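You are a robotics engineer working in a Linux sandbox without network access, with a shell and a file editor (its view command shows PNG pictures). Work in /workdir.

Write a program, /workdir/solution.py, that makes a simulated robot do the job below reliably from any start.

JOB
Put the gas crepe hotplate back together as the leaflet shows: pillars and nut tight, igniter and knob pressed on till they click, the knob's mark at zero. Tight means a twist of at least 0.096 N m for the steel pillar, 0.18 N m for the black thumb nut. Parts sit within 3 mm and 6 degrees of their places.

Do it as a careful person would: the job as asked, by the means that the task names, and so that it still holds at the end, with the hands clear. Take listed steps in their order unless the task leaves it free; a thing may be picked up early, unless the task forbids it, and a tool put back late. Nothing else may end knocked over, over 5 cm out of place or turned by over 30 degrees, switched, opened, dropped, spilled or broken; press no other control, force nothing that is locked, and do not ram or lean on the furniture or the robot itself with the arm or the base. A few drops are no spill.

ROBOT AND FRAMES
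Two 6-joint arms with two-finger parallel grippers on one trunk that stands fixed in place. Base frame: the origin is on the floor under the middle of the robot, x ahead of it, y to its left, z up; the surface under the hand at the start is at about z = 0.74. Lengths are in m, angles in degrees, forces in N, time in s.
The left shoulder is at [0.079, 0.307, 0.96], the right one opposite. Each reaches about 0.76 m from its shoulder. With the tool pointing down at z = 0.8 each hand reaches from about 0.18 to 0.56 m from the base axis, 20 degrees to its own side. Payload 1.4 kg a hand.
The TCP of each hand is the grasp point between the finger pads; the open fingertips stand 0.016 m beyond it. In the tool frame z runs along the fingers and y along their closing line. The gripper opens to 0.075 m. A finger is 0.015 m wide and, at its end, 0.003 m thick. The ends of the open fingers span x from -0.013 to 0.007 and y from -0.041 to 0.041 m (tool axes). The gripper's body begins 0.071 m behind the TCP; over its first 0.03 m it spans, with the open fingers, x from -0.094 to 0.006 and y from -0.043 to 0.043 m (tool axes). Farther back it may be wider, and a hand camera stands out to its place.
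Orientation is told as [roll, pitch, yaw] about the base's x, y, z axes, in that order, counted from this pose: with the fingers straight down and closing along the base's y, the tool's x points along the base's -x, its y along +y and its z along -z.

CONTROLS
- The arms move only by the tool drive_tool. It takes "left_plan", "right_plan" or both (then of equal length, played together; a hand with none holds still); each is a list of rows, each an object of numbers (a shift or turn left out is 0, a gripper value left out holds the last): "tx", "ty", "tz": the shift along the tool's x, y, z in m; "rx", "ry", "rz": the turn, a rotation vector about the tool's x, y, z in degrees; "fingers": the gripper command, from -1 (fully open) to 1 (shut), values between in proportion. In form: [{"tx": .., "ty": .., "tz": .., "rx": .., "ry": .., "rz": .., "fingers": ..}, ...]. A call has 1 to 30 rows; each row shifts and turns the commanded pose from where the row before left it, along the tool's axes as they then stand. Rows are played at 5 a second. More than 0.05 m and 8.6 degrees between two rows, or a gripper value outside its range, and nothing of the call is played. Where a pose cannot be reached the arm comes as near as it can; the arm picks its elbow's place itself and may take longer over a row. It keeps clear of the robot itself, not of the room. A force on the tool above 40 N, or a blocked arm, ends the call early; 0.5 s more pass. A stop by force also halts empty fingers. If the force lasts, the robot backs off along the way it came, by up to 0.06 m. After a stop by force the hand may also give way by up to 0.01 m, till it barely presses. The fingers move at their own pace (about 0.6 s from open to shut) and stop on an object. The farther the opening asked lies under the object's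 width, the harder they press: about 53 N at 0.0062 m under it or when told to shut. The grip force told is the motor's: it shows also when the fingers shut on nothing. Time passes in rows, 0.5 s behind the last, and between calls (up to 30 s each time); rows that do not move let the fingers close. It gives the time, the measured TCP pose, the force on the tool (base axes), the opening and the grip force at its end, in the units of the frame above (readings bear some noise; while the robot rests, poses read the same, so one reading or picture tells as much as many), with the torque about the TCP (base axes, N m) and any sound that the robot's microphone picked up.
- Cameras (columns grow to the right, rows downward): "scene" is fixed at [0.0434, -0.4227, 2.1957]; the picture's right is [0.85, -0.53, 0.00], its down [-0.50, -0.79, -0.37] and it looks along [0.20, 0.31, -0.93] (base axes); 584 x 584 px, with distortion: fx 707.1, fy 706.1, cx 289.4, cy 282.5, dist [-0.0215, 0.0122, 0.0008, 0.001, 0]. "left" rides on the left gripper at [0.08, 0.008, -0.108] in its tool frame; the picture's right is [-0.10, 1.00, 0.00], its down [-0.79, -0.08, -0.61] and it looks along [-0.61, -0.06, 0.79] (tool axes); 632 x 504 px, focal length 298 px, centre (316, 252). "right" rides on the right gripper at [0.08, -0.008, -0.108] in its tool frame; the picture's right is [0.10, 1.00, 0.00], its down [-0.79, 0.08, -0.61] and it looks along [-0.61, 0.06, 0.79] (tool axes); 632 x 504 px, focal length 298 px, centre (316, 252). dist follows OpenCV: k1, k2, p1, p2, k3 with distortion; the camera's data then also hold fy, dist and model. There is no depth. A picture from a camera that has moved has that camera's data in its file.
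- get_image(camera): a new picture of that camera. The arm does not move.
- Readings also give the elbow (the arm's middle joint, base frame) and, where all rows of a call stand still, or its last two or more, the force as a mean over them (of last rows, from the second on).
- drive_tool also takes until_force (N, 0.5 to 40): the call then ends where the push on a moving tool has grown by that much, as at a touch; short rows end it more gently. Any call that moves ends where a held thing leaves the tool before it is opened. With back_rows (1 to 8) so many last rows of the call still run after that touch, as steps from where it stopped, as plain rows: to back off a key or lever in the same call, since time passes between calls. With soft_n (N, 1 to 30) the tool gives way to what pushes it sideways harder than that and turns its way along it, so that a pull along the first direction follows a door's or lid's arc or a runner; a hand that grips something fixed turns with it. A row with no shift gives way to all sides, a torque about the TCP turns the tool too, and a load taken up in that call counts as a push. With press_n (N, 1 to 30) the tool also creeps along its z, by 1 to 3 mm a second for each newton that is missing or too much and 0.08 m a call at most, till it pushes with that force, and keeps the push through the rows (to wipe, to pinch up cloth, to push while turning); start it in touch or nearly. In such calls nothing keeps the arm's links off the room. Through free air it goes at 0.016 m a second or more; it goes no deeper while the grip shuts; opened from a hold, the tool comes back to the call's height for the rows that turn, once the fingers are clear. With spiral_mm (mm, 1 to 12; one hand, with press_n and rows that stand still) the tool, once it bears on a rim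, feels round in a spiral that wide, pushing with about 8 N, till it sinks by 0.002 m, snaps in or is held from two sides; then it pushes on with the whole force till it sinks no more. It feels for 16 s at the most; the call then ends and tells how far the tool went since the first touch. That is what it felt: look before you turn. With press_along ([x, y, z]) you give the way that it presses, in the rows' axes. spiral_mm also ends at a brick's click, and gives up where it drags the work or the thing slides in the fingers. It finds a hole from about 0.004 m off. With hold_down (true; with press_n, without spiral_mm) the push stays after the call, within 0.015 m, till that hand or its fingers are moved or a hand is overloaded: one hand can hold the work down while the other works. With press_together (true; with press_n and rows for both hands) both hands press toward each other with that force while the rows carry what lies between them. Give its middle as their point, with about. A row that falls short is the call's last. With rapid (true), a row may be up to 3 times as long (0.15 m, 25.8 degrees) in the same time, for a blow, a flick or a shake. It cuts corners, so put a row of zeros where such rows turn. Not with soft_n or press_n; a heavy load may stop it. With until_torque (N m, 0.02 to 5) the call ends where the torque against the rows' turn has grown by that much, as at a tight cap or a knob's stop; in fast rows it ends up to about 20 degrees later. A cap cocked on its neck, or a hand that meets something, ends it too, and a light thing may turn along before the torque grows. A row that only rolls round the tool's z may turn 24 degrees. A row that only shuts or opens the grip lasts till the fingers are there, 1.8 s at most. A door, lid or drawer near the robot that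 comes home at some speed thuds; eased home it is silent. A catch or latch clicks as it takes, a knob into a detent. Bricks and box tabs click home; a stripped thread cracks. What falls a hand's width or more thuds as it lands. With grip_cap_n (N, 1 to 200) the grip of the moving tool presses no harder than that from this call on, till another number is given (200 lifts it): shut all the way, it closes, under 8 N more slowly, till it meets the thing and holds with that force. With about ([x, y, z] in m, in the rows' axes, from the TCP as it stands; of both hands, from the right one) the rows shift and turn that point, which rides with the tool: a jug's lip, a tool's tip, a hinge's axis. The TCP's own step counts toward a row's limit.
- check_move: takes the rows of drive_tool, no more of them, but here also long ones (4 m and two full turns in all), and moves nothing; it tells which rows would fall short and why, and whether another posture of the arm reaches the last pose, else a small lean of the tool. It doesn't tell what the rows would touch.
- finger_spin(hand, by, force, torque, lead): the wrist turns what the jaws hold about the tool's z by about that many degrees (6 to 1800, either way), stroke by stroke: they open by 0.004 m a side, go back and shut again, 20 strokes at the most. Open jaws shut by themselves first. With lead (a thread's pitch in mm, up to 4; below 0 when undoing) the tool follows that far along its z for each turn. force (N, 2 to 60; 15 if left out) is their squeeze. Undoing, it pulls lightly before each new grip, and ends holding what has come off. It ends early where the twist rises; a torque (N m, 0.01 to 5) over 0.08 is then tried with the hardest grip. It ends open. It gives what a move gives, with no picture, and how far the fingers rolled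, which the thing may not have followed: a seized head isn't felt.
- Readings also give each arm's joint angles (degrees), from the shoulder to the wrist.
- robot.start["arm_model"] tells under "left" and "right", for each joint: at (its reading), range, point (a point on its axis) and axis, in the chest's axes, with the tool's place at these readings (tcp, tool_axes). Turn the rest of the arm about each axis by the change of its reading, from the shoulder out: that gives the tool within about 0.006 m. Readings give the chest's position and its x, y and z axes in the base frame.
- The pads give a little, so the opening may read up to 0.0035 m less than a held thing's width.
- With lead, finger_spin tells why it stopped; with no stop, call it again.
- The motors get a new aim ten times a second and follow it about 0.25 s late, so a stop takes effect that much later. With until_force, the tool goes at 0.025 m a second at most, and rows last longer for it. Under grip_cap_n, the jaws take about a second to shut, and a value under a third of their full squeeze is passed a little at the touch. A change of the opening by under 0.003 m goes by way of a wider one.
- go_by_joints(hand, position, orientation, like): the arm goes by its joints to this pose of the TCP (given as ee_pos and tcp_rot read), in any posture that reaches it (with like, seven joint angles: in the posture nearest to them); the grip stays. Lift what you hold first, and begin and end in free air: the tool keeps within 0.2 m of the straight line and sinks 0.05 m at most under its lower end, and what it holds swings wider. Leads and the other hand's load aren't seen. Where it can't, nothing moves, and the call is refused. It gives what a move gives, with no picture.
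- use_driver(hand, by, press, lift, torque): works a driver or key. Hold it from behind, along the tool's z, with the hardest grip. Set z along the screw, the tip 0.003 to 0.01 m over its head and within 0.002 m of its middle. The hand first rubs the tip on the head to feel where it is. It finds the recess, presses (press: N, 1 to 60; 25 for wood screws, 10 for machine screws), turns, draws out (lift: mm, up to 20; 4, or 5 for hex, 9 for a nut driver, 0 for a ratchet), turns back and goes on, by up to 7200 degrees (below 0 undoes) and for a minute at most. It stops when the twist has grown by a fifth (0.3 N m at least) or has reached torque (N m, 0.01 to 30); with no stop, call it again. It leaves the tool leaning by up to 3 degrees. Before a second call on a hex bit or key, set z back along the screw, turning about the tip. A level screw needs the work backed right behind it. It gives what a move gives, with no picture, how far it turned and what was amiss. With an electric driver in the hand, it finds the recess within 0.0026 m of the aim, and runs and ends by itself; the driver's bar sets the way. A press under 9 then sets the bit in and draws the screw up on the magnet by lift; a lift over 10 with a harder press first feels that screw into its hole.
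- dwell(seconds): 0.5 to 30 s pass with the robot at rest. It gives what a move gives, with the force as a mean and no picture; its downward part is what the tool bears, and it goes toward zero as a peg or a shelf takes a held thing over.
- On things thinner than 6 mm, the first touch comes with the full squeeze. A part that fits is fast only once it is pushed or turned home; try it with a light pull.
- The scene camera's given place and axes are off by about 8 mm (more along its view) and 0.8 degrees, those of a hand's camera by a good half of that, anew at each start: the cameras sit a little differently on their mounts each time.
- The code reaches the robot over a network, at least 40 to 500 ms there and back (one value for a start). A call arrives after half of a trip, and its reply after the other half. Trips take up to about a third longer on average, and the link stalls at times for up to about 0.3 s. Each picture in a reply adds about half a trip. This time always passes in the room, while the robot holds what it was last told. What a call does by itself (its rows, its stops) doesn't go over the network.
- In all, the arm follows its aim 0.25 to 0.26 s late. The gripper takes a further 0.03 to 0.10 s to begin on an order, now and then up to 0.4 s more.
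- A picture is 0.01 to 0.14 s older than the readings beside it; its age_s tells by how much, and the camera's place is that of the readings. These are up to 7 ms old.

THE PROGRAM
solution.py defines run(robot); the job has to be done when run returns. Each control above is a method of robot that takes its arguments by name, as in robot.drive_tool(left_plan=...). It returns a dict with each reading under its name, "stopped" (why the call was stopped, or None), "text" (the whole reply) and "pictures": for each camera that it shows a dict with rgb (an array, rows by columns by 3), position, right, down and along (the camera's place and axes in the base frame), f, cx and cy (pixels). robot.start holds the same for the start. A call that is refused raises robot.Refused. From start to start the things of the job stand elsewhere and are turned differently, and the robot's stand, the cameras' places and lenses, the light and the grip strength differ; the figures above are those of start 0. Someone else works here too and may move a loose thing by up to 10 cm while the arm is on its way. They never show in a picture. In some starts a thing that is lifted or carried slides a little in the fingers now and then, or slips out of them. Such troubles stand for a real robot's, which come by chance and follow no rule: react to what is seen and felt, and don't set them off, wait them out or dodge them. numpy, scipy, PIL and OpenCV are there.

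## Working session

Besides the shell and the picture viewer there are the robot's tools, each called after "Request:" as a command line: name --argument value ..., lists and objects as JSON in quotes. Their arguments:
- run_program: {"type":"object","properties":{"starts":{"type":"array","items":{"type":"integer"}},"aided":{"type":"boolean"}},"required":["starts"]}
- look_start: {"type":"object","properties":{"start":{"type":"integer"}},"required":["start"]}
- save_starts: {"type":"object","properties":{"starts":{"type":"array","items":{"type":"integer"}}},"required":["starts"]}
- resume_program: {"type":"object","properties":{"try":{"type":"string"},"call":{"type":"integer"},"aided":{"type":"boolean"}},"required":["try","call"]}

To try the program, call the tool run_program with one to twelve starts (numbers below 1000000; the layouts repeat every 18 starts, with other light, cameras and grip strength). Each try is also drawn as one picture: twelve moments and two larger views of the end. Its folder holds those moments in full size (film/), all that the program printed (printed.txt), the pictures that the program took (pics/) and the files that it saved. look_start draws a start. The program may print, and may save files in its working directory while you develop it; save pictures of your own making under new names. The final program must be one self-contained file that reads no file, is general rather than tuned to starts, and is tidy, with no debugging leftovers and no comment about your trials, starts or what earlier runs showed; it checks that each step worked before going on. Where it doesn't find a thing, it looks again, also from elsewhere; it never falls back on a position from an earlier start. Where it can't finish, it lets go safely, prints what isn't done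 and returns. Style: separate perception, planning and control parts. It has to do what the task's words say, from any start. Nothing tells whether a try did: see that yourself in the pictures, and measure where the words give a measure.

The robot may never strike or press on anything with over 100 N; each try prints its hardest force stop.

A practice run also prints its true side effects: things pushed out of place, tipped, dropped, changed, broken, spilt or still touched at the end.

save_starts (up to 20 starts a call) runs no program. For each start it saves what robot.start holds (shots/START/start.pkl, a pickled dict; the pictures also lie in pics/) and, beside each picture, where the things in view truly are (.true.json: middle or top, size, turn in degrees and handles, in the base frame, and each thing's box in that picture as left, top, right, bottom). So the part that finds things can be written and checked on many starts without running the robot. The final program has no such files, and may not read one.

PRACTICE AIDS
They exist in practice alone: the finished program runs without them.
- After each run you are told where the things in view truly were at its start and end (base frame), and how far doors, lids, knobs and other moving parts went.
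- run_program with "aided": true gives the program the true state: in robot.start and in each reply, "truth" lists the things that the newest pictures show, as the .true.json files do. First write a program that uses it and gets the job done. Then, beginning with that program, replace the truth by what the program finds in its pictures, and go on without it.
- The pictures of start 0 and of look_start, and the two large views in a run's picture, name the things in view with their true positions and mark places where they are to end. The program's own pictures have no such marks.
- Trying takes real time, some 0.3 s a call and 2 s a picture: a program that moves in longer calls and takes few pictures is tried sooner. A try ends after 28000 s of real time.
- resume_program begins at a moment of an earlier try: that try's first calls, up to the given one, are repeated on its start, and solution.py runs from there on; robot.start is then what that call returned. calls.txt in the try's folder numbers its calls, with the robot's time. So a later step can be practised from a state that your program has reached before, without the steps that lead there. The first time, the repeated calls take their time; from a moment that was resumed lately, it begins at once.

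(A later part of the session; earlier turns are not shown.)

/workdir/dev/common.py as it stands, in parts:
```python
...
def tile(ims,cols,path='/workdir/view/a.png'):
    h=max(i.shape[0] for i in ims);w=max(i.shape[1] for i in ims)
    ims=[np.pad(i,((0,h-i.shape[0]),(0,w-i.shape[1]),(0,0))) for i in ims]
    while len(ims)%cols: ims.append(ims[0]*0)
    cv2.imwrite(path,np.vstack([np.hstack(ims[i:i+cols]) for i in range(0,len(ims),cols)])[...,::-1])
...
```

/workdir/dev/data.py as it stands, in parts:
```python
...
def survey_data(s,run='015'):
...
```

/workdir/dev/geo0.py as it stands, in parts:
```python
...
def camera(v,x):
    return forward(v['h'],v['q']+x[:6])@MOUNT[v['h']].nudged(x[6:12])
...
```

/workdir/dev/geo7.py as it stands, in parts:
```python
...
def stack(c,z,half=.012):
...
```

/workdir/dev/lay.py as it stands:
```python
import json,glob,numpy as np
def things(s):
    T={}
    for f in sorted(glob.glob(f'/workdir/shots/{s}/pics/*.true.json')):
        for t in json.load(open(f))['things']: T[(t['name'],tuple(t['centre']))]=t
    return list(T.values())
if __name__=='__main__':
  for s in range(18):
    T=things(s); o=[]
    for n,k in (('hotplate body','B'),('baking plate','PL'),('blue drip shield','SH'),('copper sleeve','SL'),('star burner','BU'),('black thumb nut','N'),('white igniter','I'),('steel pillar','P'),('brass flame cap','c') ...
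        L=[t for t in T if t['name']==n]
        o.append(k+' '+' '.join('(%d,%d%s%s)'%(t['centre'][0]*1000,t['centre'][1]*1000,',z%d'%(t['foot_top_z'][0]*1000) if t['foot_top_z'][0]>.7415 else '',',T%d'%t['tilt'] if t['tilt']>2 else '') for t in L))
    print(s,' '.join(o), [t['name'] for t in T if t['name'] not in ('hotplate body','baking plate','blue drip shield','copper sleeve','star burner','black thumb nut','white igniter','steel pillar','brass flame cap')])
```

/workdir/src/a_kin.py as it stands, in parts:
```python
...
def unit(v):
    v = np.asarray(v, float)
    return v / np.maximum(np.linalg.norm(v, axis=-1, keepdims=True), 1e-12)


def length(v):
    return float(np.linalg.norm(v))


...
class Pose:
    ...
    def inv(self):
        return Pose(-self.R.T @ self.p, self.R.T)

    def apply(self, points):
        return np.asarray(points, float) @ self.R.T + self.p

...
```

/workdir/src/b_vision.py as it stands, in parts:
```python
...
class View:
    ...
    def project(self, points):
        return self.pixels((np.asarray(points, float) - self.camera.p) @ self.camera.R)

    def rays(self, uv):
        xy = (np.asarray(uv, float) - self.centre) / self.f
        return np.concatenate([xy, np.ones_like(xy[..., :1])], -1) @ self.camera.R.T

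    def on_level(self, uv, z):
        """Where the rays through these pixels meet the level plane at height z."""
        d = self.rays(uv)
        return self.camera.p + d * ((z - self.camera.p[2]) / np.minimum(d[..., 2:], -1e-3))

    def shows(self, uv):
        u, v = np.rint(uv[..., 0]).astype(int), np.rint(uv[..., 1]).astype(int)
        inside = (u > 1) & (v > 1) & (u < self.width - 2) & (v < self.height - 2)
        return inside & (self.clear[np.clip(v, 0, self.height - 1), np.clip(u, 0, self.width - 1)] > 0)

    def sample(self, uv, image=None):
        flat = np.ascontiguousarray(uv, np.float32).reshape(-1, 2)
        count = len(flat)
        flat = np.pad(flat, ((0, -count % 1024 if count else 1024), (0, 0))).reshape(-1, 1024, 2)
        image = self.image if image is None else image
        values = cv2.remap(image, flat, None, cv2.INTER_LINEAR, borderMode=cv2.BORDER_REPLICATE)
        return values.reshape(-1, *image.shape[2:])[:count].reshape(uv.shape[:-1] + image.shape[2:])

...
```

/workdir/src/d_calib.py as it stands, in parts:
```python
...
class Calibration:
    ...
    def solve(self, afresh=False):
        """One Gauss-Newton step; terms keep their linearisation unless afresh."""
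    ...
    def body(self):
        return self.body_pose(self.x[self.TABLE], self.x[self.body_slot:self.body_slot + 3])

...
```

View /workdir/view/a.png

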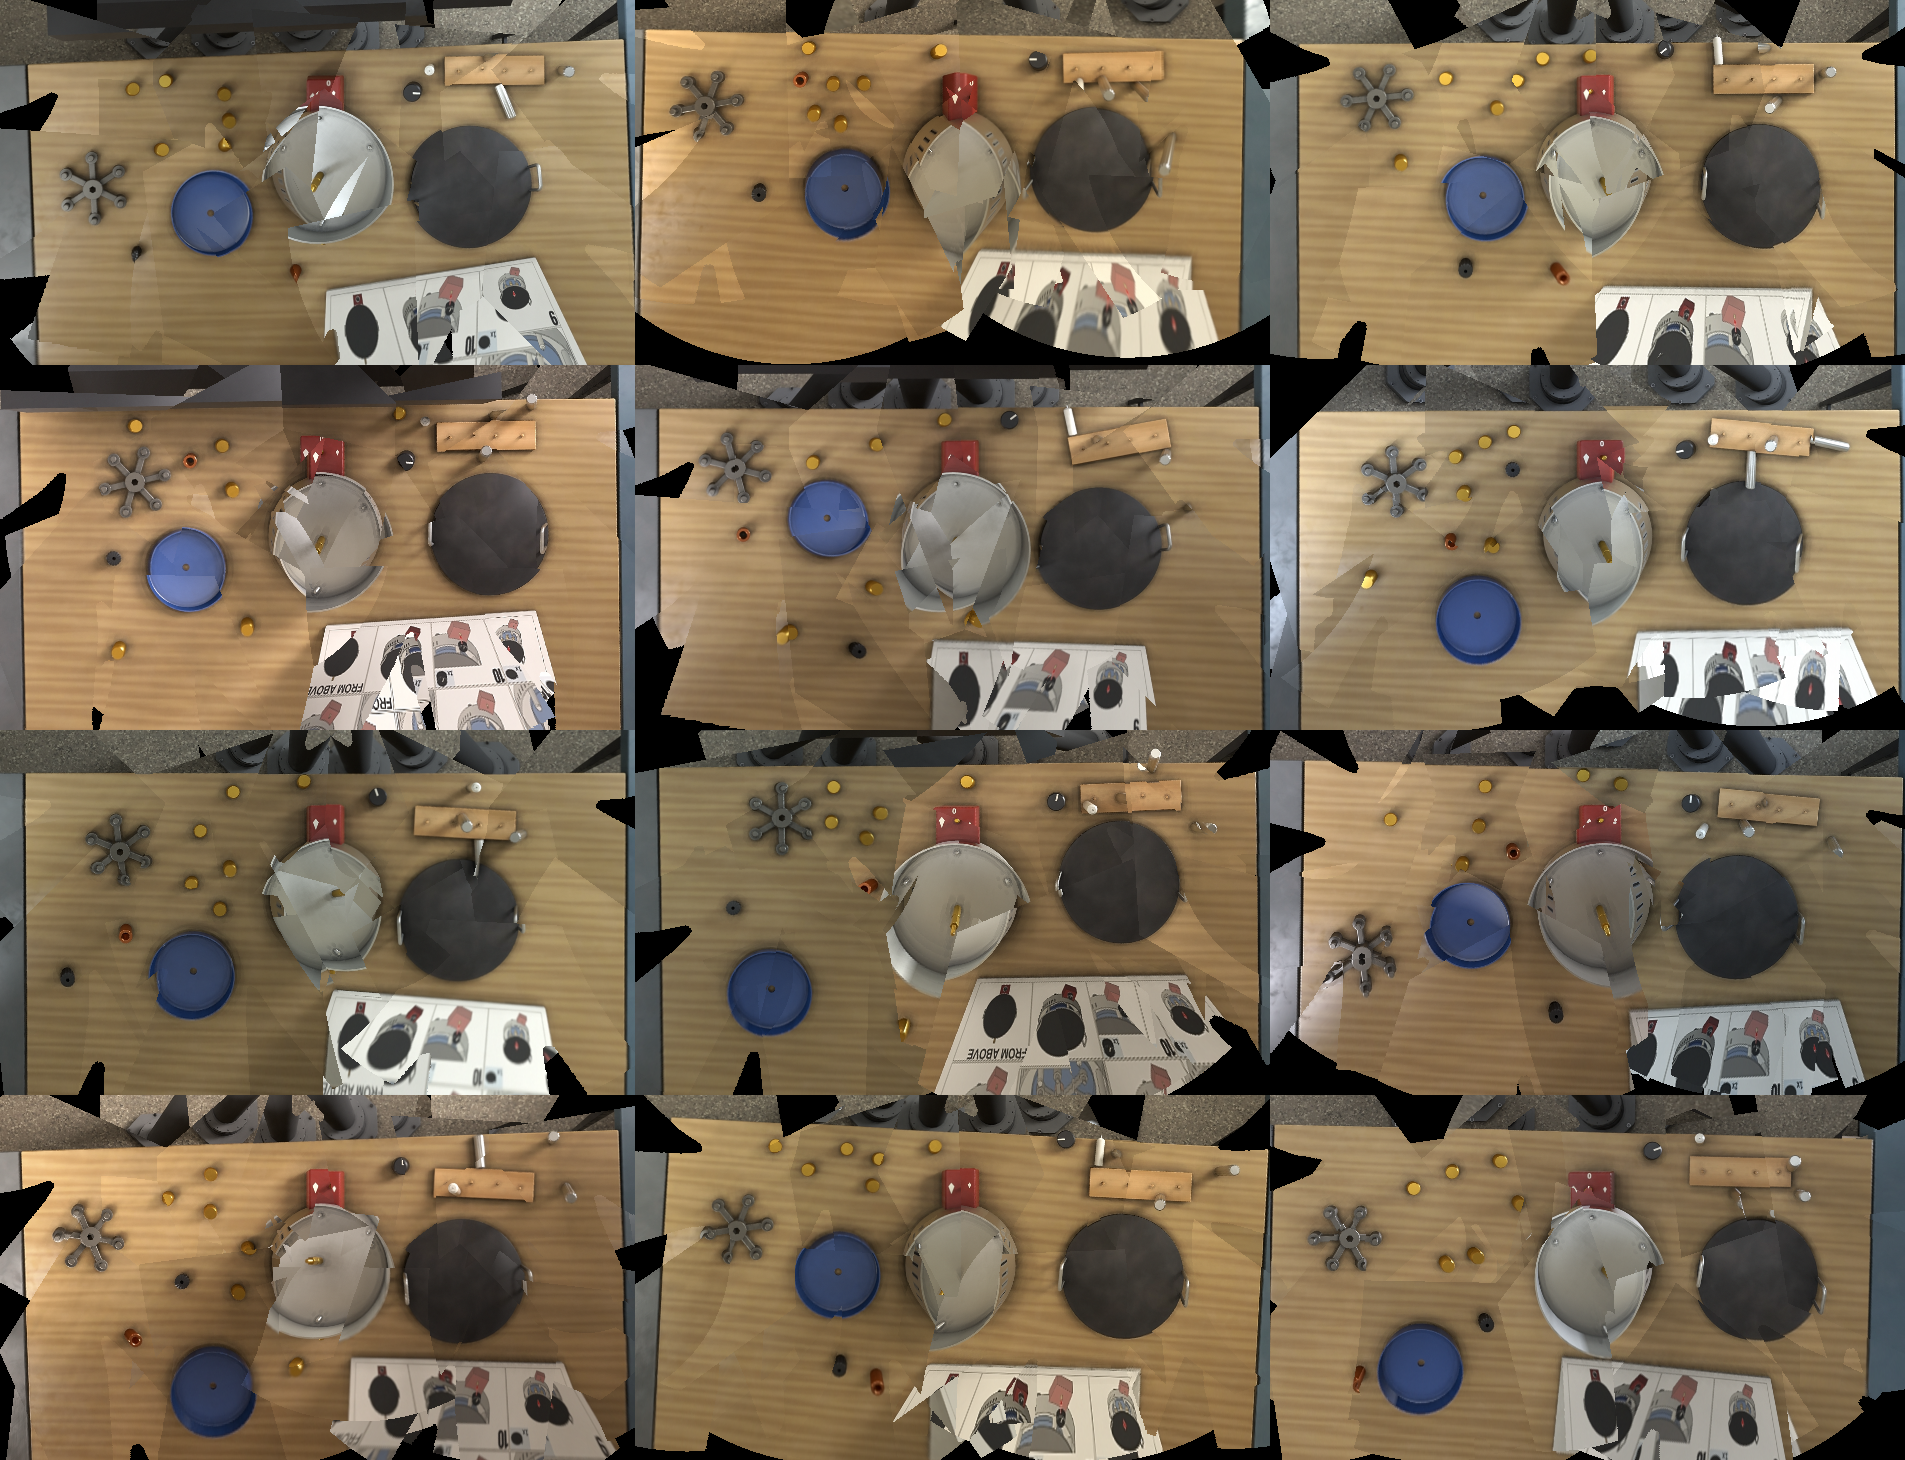

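```bash
cd /workdir/dev; cat > p1.py <<'E'
from data import *
def feats(v,body):
    lg=np.log(cv2.GaussianBlur(v.rgb,(0,0),1.0)+6)
    F=np.stack([lg.mean(-1),lg[...,1]-lg[...,0],lg[...,2]-lg[...,0]],-1)
    X,Y=np.meshgrid(np.arange(-.22,.3,.01),np.arange(-.55,.55,.01)); P=body.apply(np.stack([X,Y,0*X],-1)); uv=v.project(P); ok=v.shows(uv)
    S=v.sample(uv,F)[ok]; S=S[(S[:,2]<-.3)&(S[:,2]>-1.3)]
    return F-np.median(S,0),np.median(S,0)
ims=[]
for s in (36,44,45,49):
    V,b,T=survey_data(s)
    for i in (5,9):
        v=V[i]; F,m=feats(v,b); print(s,m)
        ims+=[v.rgb.astype(np.uint8),np.clip(128+F[...,[0,1,2]]*[0,300,200],0,255).astype(np.uint8)]
tile(ims,4); im=cv2.imread('/workdir/view/a.png'); cv2.imwrite('/workdir/view/a.png',cv2.resize(im,None,fx=.75,fy=.75,interpolation=cv2.INTER_AREA))
E
python3 p1.py
```

```text
36 [ 4.8961 -0.1423 -0.4489]
36 [ 5.0058 -0.138  -0.446 ]
44 [ 4.9761 -0.1286 -0.3967]
44 [ 4.9886 -0.1306 -0.4007]
45 [ 4.7146 -0.1583 -0.4993]
45 [ 4.7284 -0.1572 -0.4988]
49 [ 4.6906 -0.1091 -0.3588]
49 [ 4.7239 -0.1082 -0.3554]
```

View /workdir/view/a.png

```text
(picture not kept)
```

```bash
cd /workdir/dev; cat > p2.py <<'E'
from data import *
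V,b,T=survey_data(44)
for t in T: print(t)
E
python3 p2.py | cut -c1-420; sed -n 1,60p ../runs/015_start44/printed.txt | cut -c1-250
```

```text
{'name': 'hotplate body', 'centre': [0.57, 0.017, 0.787], 'size': [0.232, 0.32, 0.094], 'yaw': -90.0, 'tilt': 0, 'foot_top_z': [0.74, 0.834], 'box': [216, 272, 369, 336]}
{'name': 'blue drip shield', 'centre': [0.755, -0.221, 0.749], 'size': [0.16, 0.156, 0.018], 'yaw': 93.0, 'tilt': 0, 'foot_top_z': [0.74, 0.758], 'box': [394, 329, 490, 375]}
{'name': 'copper sleeve', 'centre': [0.605, -0.274, 0.75], 'size': [0.025, 0.024, 0.02], 'yaw': 89.0, 'tilt': 0, 'foot_top_z': [0.74, 0.76], 'box': [369, 366, 386, 384]}
{'name': 'star burner', 'centre': [0.489, -0.384, 0.751], 'size': [0.142, 0.126, 0.021], 'yaw': 66.0, 'tilt': 0, 'foot_top_z': [0.74, 0.761], 'box': [284, 394, 386, 466]}
{'name': 'brass flame cap', 'centre': [0.392, -0.148, 0.748], 'size': [0.026, 0.026, 0.017], 'yaw': 163.0, 'tilt': 0, 'foot_top_z': [0.74, 0.757], 'box': [219, 353, 235, 368]}
{'name': 'brass flame cap', 'centre': [0.44, -0.259, 0.748], 'size': [0.026, 0.026, 0.017], 'yaw': 47.0, 'tilt': 0, 'foot_top_z': [0.74, 0.757], 'box': [264, 379, 282, 396]}
{'name': 'brass flame cap', 'centre': [0.615, -0.192, 0.748], 'size': [0.026, 0.026, 0.017], 'yaw': 168.0, 'tilt': 0, 'foot_top_z': [0.74, 0.757], 'box': [353, 347, 368, 362]}
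{'name': 'brass flame cap', 'centre': [0.677, -0.432, 0.748], 'size': [0.026, 0.026, 0.017], 'yaw': 78.0, 'tilt': 0, 'foot_top_z': [0.74, 0.757], 'box': [471, 411, 492, 432]}
{'name': 'brass flame cap', 'centre': [0.511, -0.245, 0.748], 'size': [0.026, 0.026, 0.017], 'yaw': 27.0, 'tilt': 0, 'foot_top_z': [0.74, 0.757], 'box': [305, 369, 322, 385]}
{'name': 'brass flame cap', 'centre': [0.412, -0.203, 0.748], 'size': [0.026, 0.026, 0.017], 'yaw': -8.0, 'tilt': 0, 'foot_top_z': [0.74, 0.757], 'box': [238, 365, 254, 382]}
{'name': 'baking plate', 'centre': [0.609, 0.314, 0.762], 'size': [0.253, 0.24, 0.044], 'yaw': -93.0, 'tilt': 0, 'foot_top_z': [0.74, 0.784], 'box': [229, 253, 317, 290]}
{'name': 'steel pillar', 'centre': [0.416, 0.481, 0.749], 'size': [0.018, 0.018, 0.068], 'yaw': 167.0, 'tilt': 90, 'foot_top_z': [0.736, 0.762]}
{'name': 'steel pillar', 'centre': [0.407, 0.371, 0.786], 'size': [0.018, 0.018, 0.068], 'yaw': -95.0, 'tilt': 0, 'foot_top_z': [0.752, 0.82], 'box': [189, 251, 197, 277]}
{'name': 'steel pillar', 'centre': [0.465, 0.324, 0.755], 'size': [0.018, 0.018, 0.068], 'yaw': -69.0, 'tilt': 78, 'foot_top_z': [0.736, 0.773], 'box': [206, 272, 233, 284]}
{'name': 'white igniter', 'centre': [0.405, 0.254, 0.781], 'size': [0.016, 0.016, 0.059], 'yaw': -133.0, 'tilt': 0, 'foot_top_z': [0.752, 0.811], 'box': [195, 265, 203, 289]}
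{'name': 'black thumb nut', 'centre': [0.465, -0.15, 0.748], 'size': [0.028, 0.027, 0.016], 'yaw': -157.0, 'tilt': 0, 'foot_top_z': [0.74, 0.756], 'box': [261, 348, 278, 363]}
{'name': 'gas knob', 'centre': [0.427, 0.199, 0.751], 'size': [0.036, 0.036, 0.022], 'yaw': 12.0, 'tilt': 0, 'foot_top_z': [0.74, 0.762]}
left 5 [ 0.66239452  0.17600869 -0.04566498  1.4349174   4.12377484  0.89163293
 -1.87280212 -2.40391279 -1.38268031 -0.12606923 -0.20366287 -0.09379328] [588.23447303  22.80158404 740.97517542] 0.19011327306361633 11
right 5 [ 0.58955138 -0.03568035  0.41606427 -0.17330708  0.05874352 -1.88651204
 -2.19234026  2.47751437 -6.11101843 -0.11410384  0.43585446 -0.124622  ] [587.70843052  21.6987435  740.13093954] 0.2658045963223472 38
```

```bash
cd /workdir/dev; cat > p3.py <<'E'
from data import *
# crops of small left parts from closest views
import sys
ims=[]
for s,names in ((44,None),(45,None),(50,None),(36,None),(39,None)):
    V,b,T=survey_data(s)
    tb=[t for t in T if t['name']=='hotplate body'][0]; off=b.apply([-.031,0,0])-np.r_[tb['centre'][:2],.74]; off[0]=b.p[0]-tb['centre'][0]-.023
    for t in T:
        if t['name'] in('steel pillar','white igniter') and t['tilt']>30:
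            c=np.array(t['centre'])+off; W=[v for v in V if v.shows(v.project(c))]
            W.sort(key=lambda v:length(v.camera.p-c))
            for v in (W+W)[:8]:
                u=v.project(c); x,y=np.rint(u).astype(int); im=np.pad(v.rgb.astype(np.uint8),((60,60),(60,60),(0,0)))[y+15:y+105,x+15:x+105]
                ims.append(cv2.resize(im,None,fx=2.6,fy=2.6,interpolation=cv2.INTER_CUBIC))
tile(ims,8)
E
python3 p3.py
```

```text
(no output)
```

View /workdir/view/a.png

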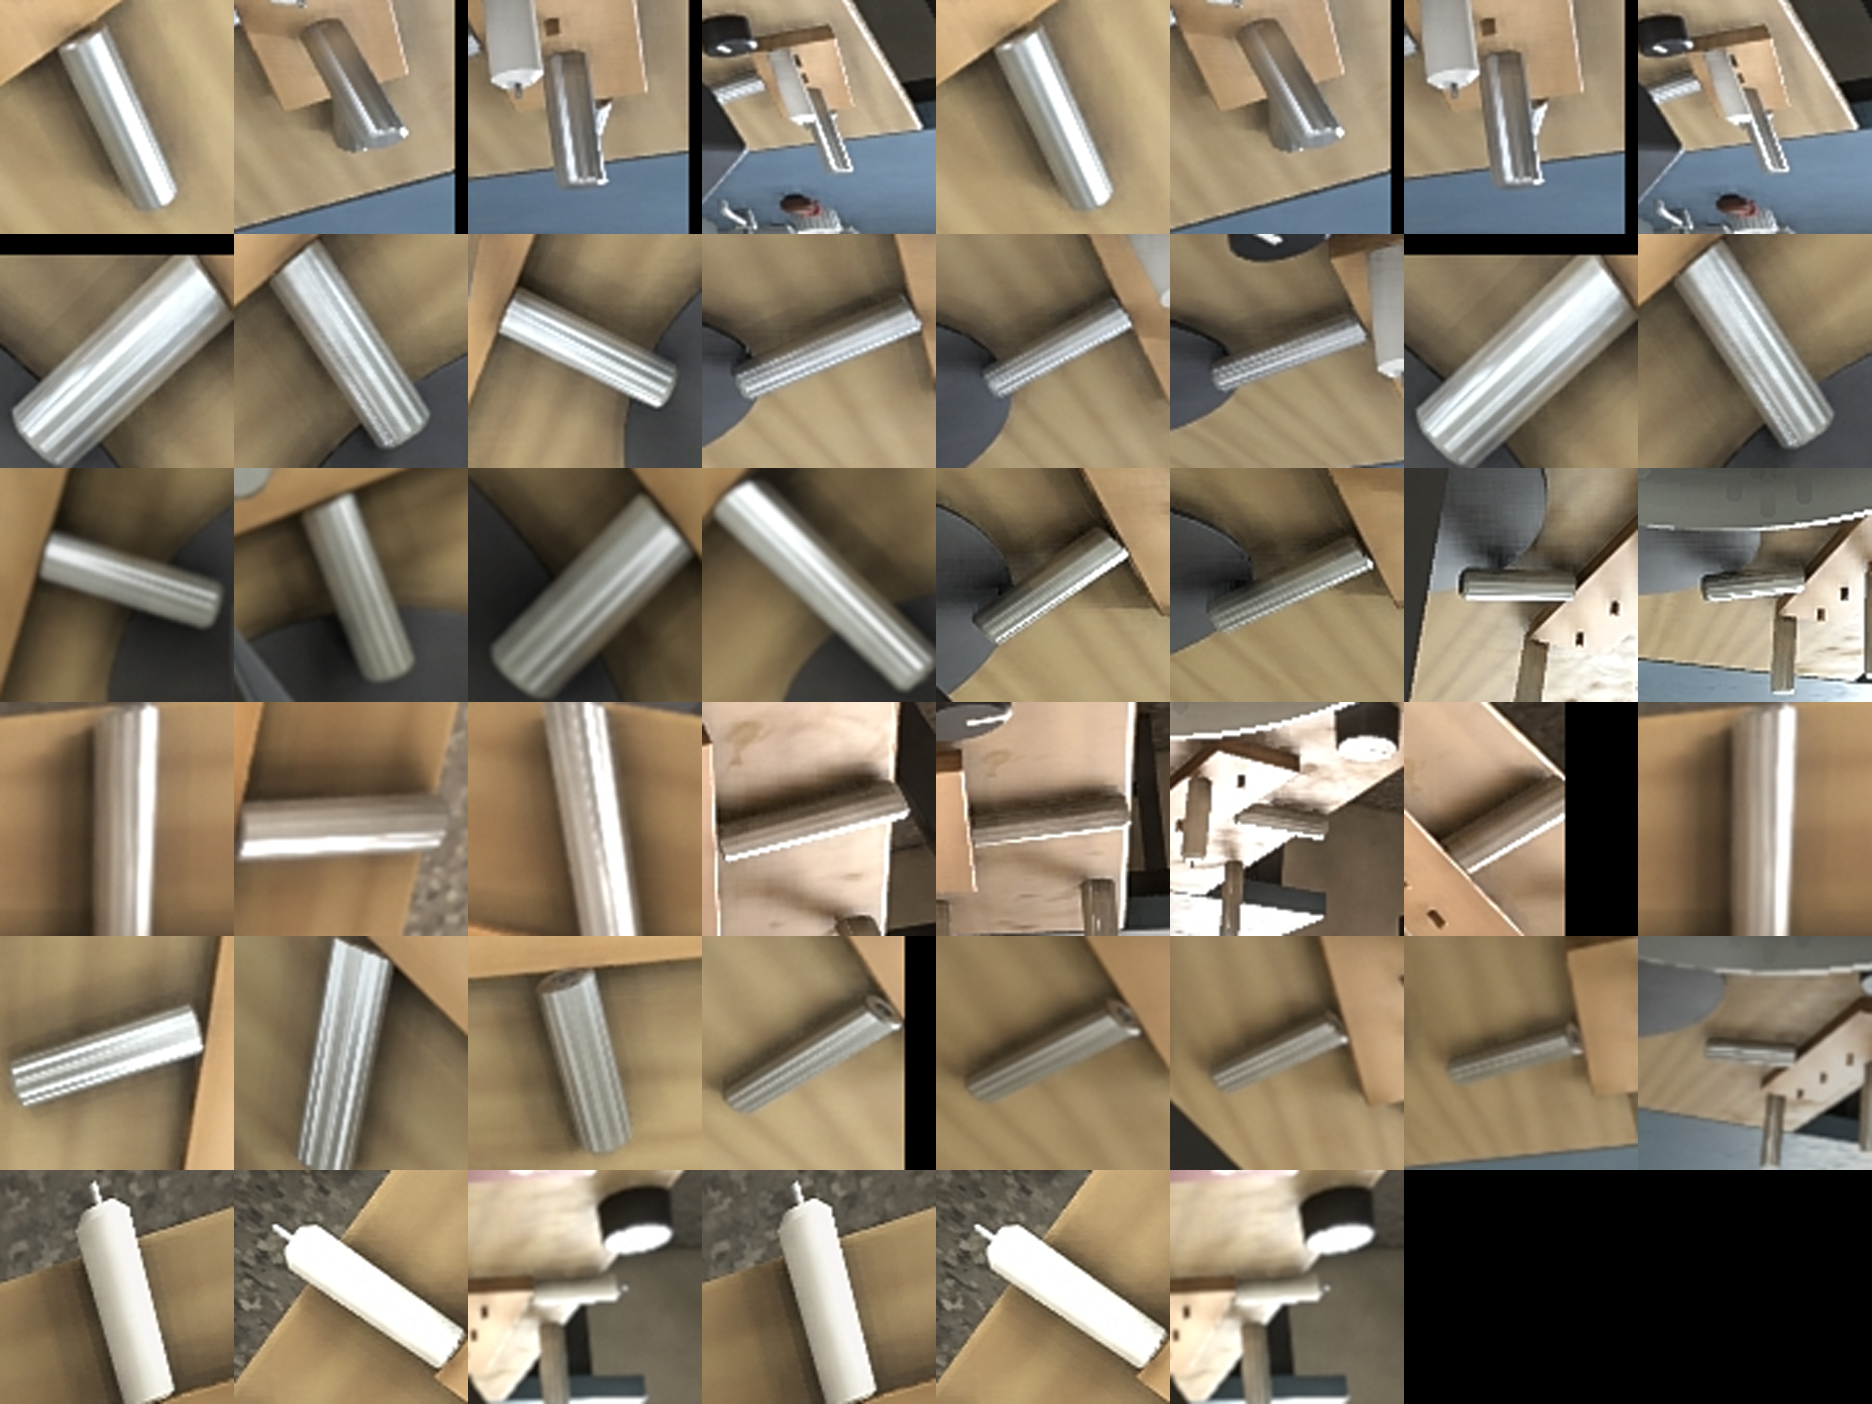

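```bash
cd /workdir; cat > dev/p4.py <<'E'
from data import *
# leaflet geometry: look at scene + hand views with projected guesses
ims=[]
for s in (36,43):
    V,b,T=survey_data(s)
    for i in (10,11,24,2):
        ims.append(V[i].rgb.astype(np.uint8)); print(s,i,b.inv().apply(V[i].camera.p))
tile(ims,4)
E
cd dev; python3 p4.py
```

```text
36 10 [0.0172 0.3131 0.2268]
36 11 [0.0214 0.0385 0.2286]
36 24 [-0.0183 -0.2077  0.2884]
36 2 [0.0079 0.1582 0.2265]
43 10 [0.0122 0.3123 0.2358]
43 11 [-0.0723  0.0058  0.2403]
43 24 [ 0.0345 -0.335   0.2433]
43 2 [-0.0139  0.1207  0.2632]
```

View /workdir/view/a.png

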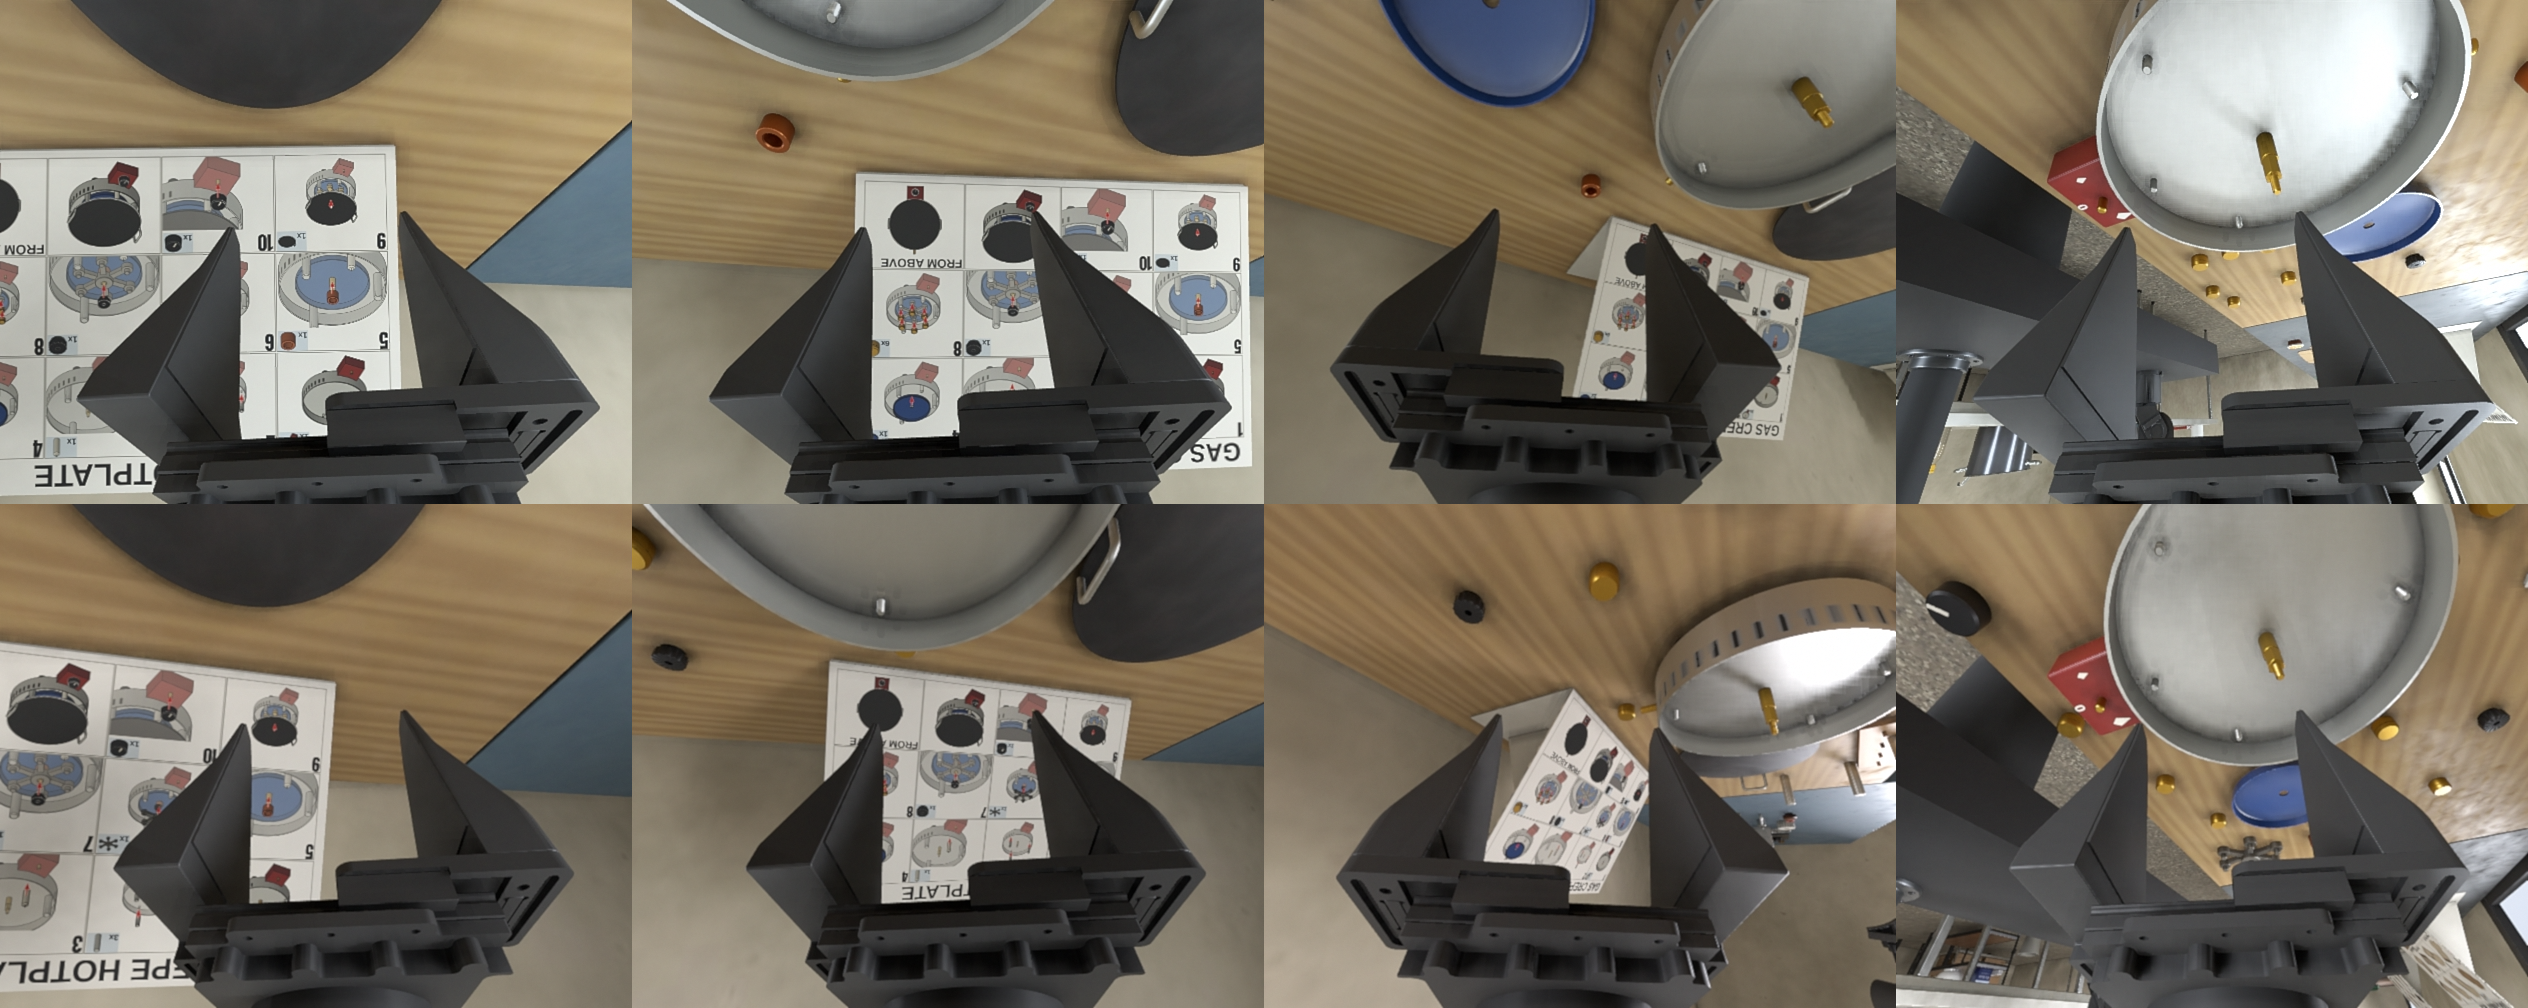

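```bash
cd /workdir/dev; cat > p5.py <<'E'
from data import *
V,b,T=survey_data(36)
def tri(obs):
    A=0;B=0
    for i,uv in obs:
        d=unit(V[i].rays(np.array(uv,float))); M=np.eye(3)-np.outer(d,d); A=A+M; B=B+M@V[i].camera.p
    return b.inv().apply(np.linalg.solve(A,B))
print(tri([(11,(225,174)),(24,(347,218))]),tri([(11,(615,186)),(24,(544,275)),(10,(395,146))]),tri([(11,(619,466)),(24,(519,440))]), b.inv().apply(V[24].on_level(np.array([303.,273]),b.p[2])))
V,b,T=survey_data(43)
print(tri([(11,(198,157)),(24,(310,185))]),tri([(11,(498,195)),(10,(335,179))]),b.inv().apply(V[24].on_level(np.array([208.,215]),b.p[2])))
E
python3 p5.py
```

```text
[0.2492 0.0041 0.0051] [0.179  0.4159 0.005 ] [0.3207 0.4317 0.2661] [0.4415 0.0399 0.    ]
[ 0.2172 -0.0519  0.0033] [0.2283 0.3663 0.0053] [ 0.4144 -0.0534  0.    ]
```

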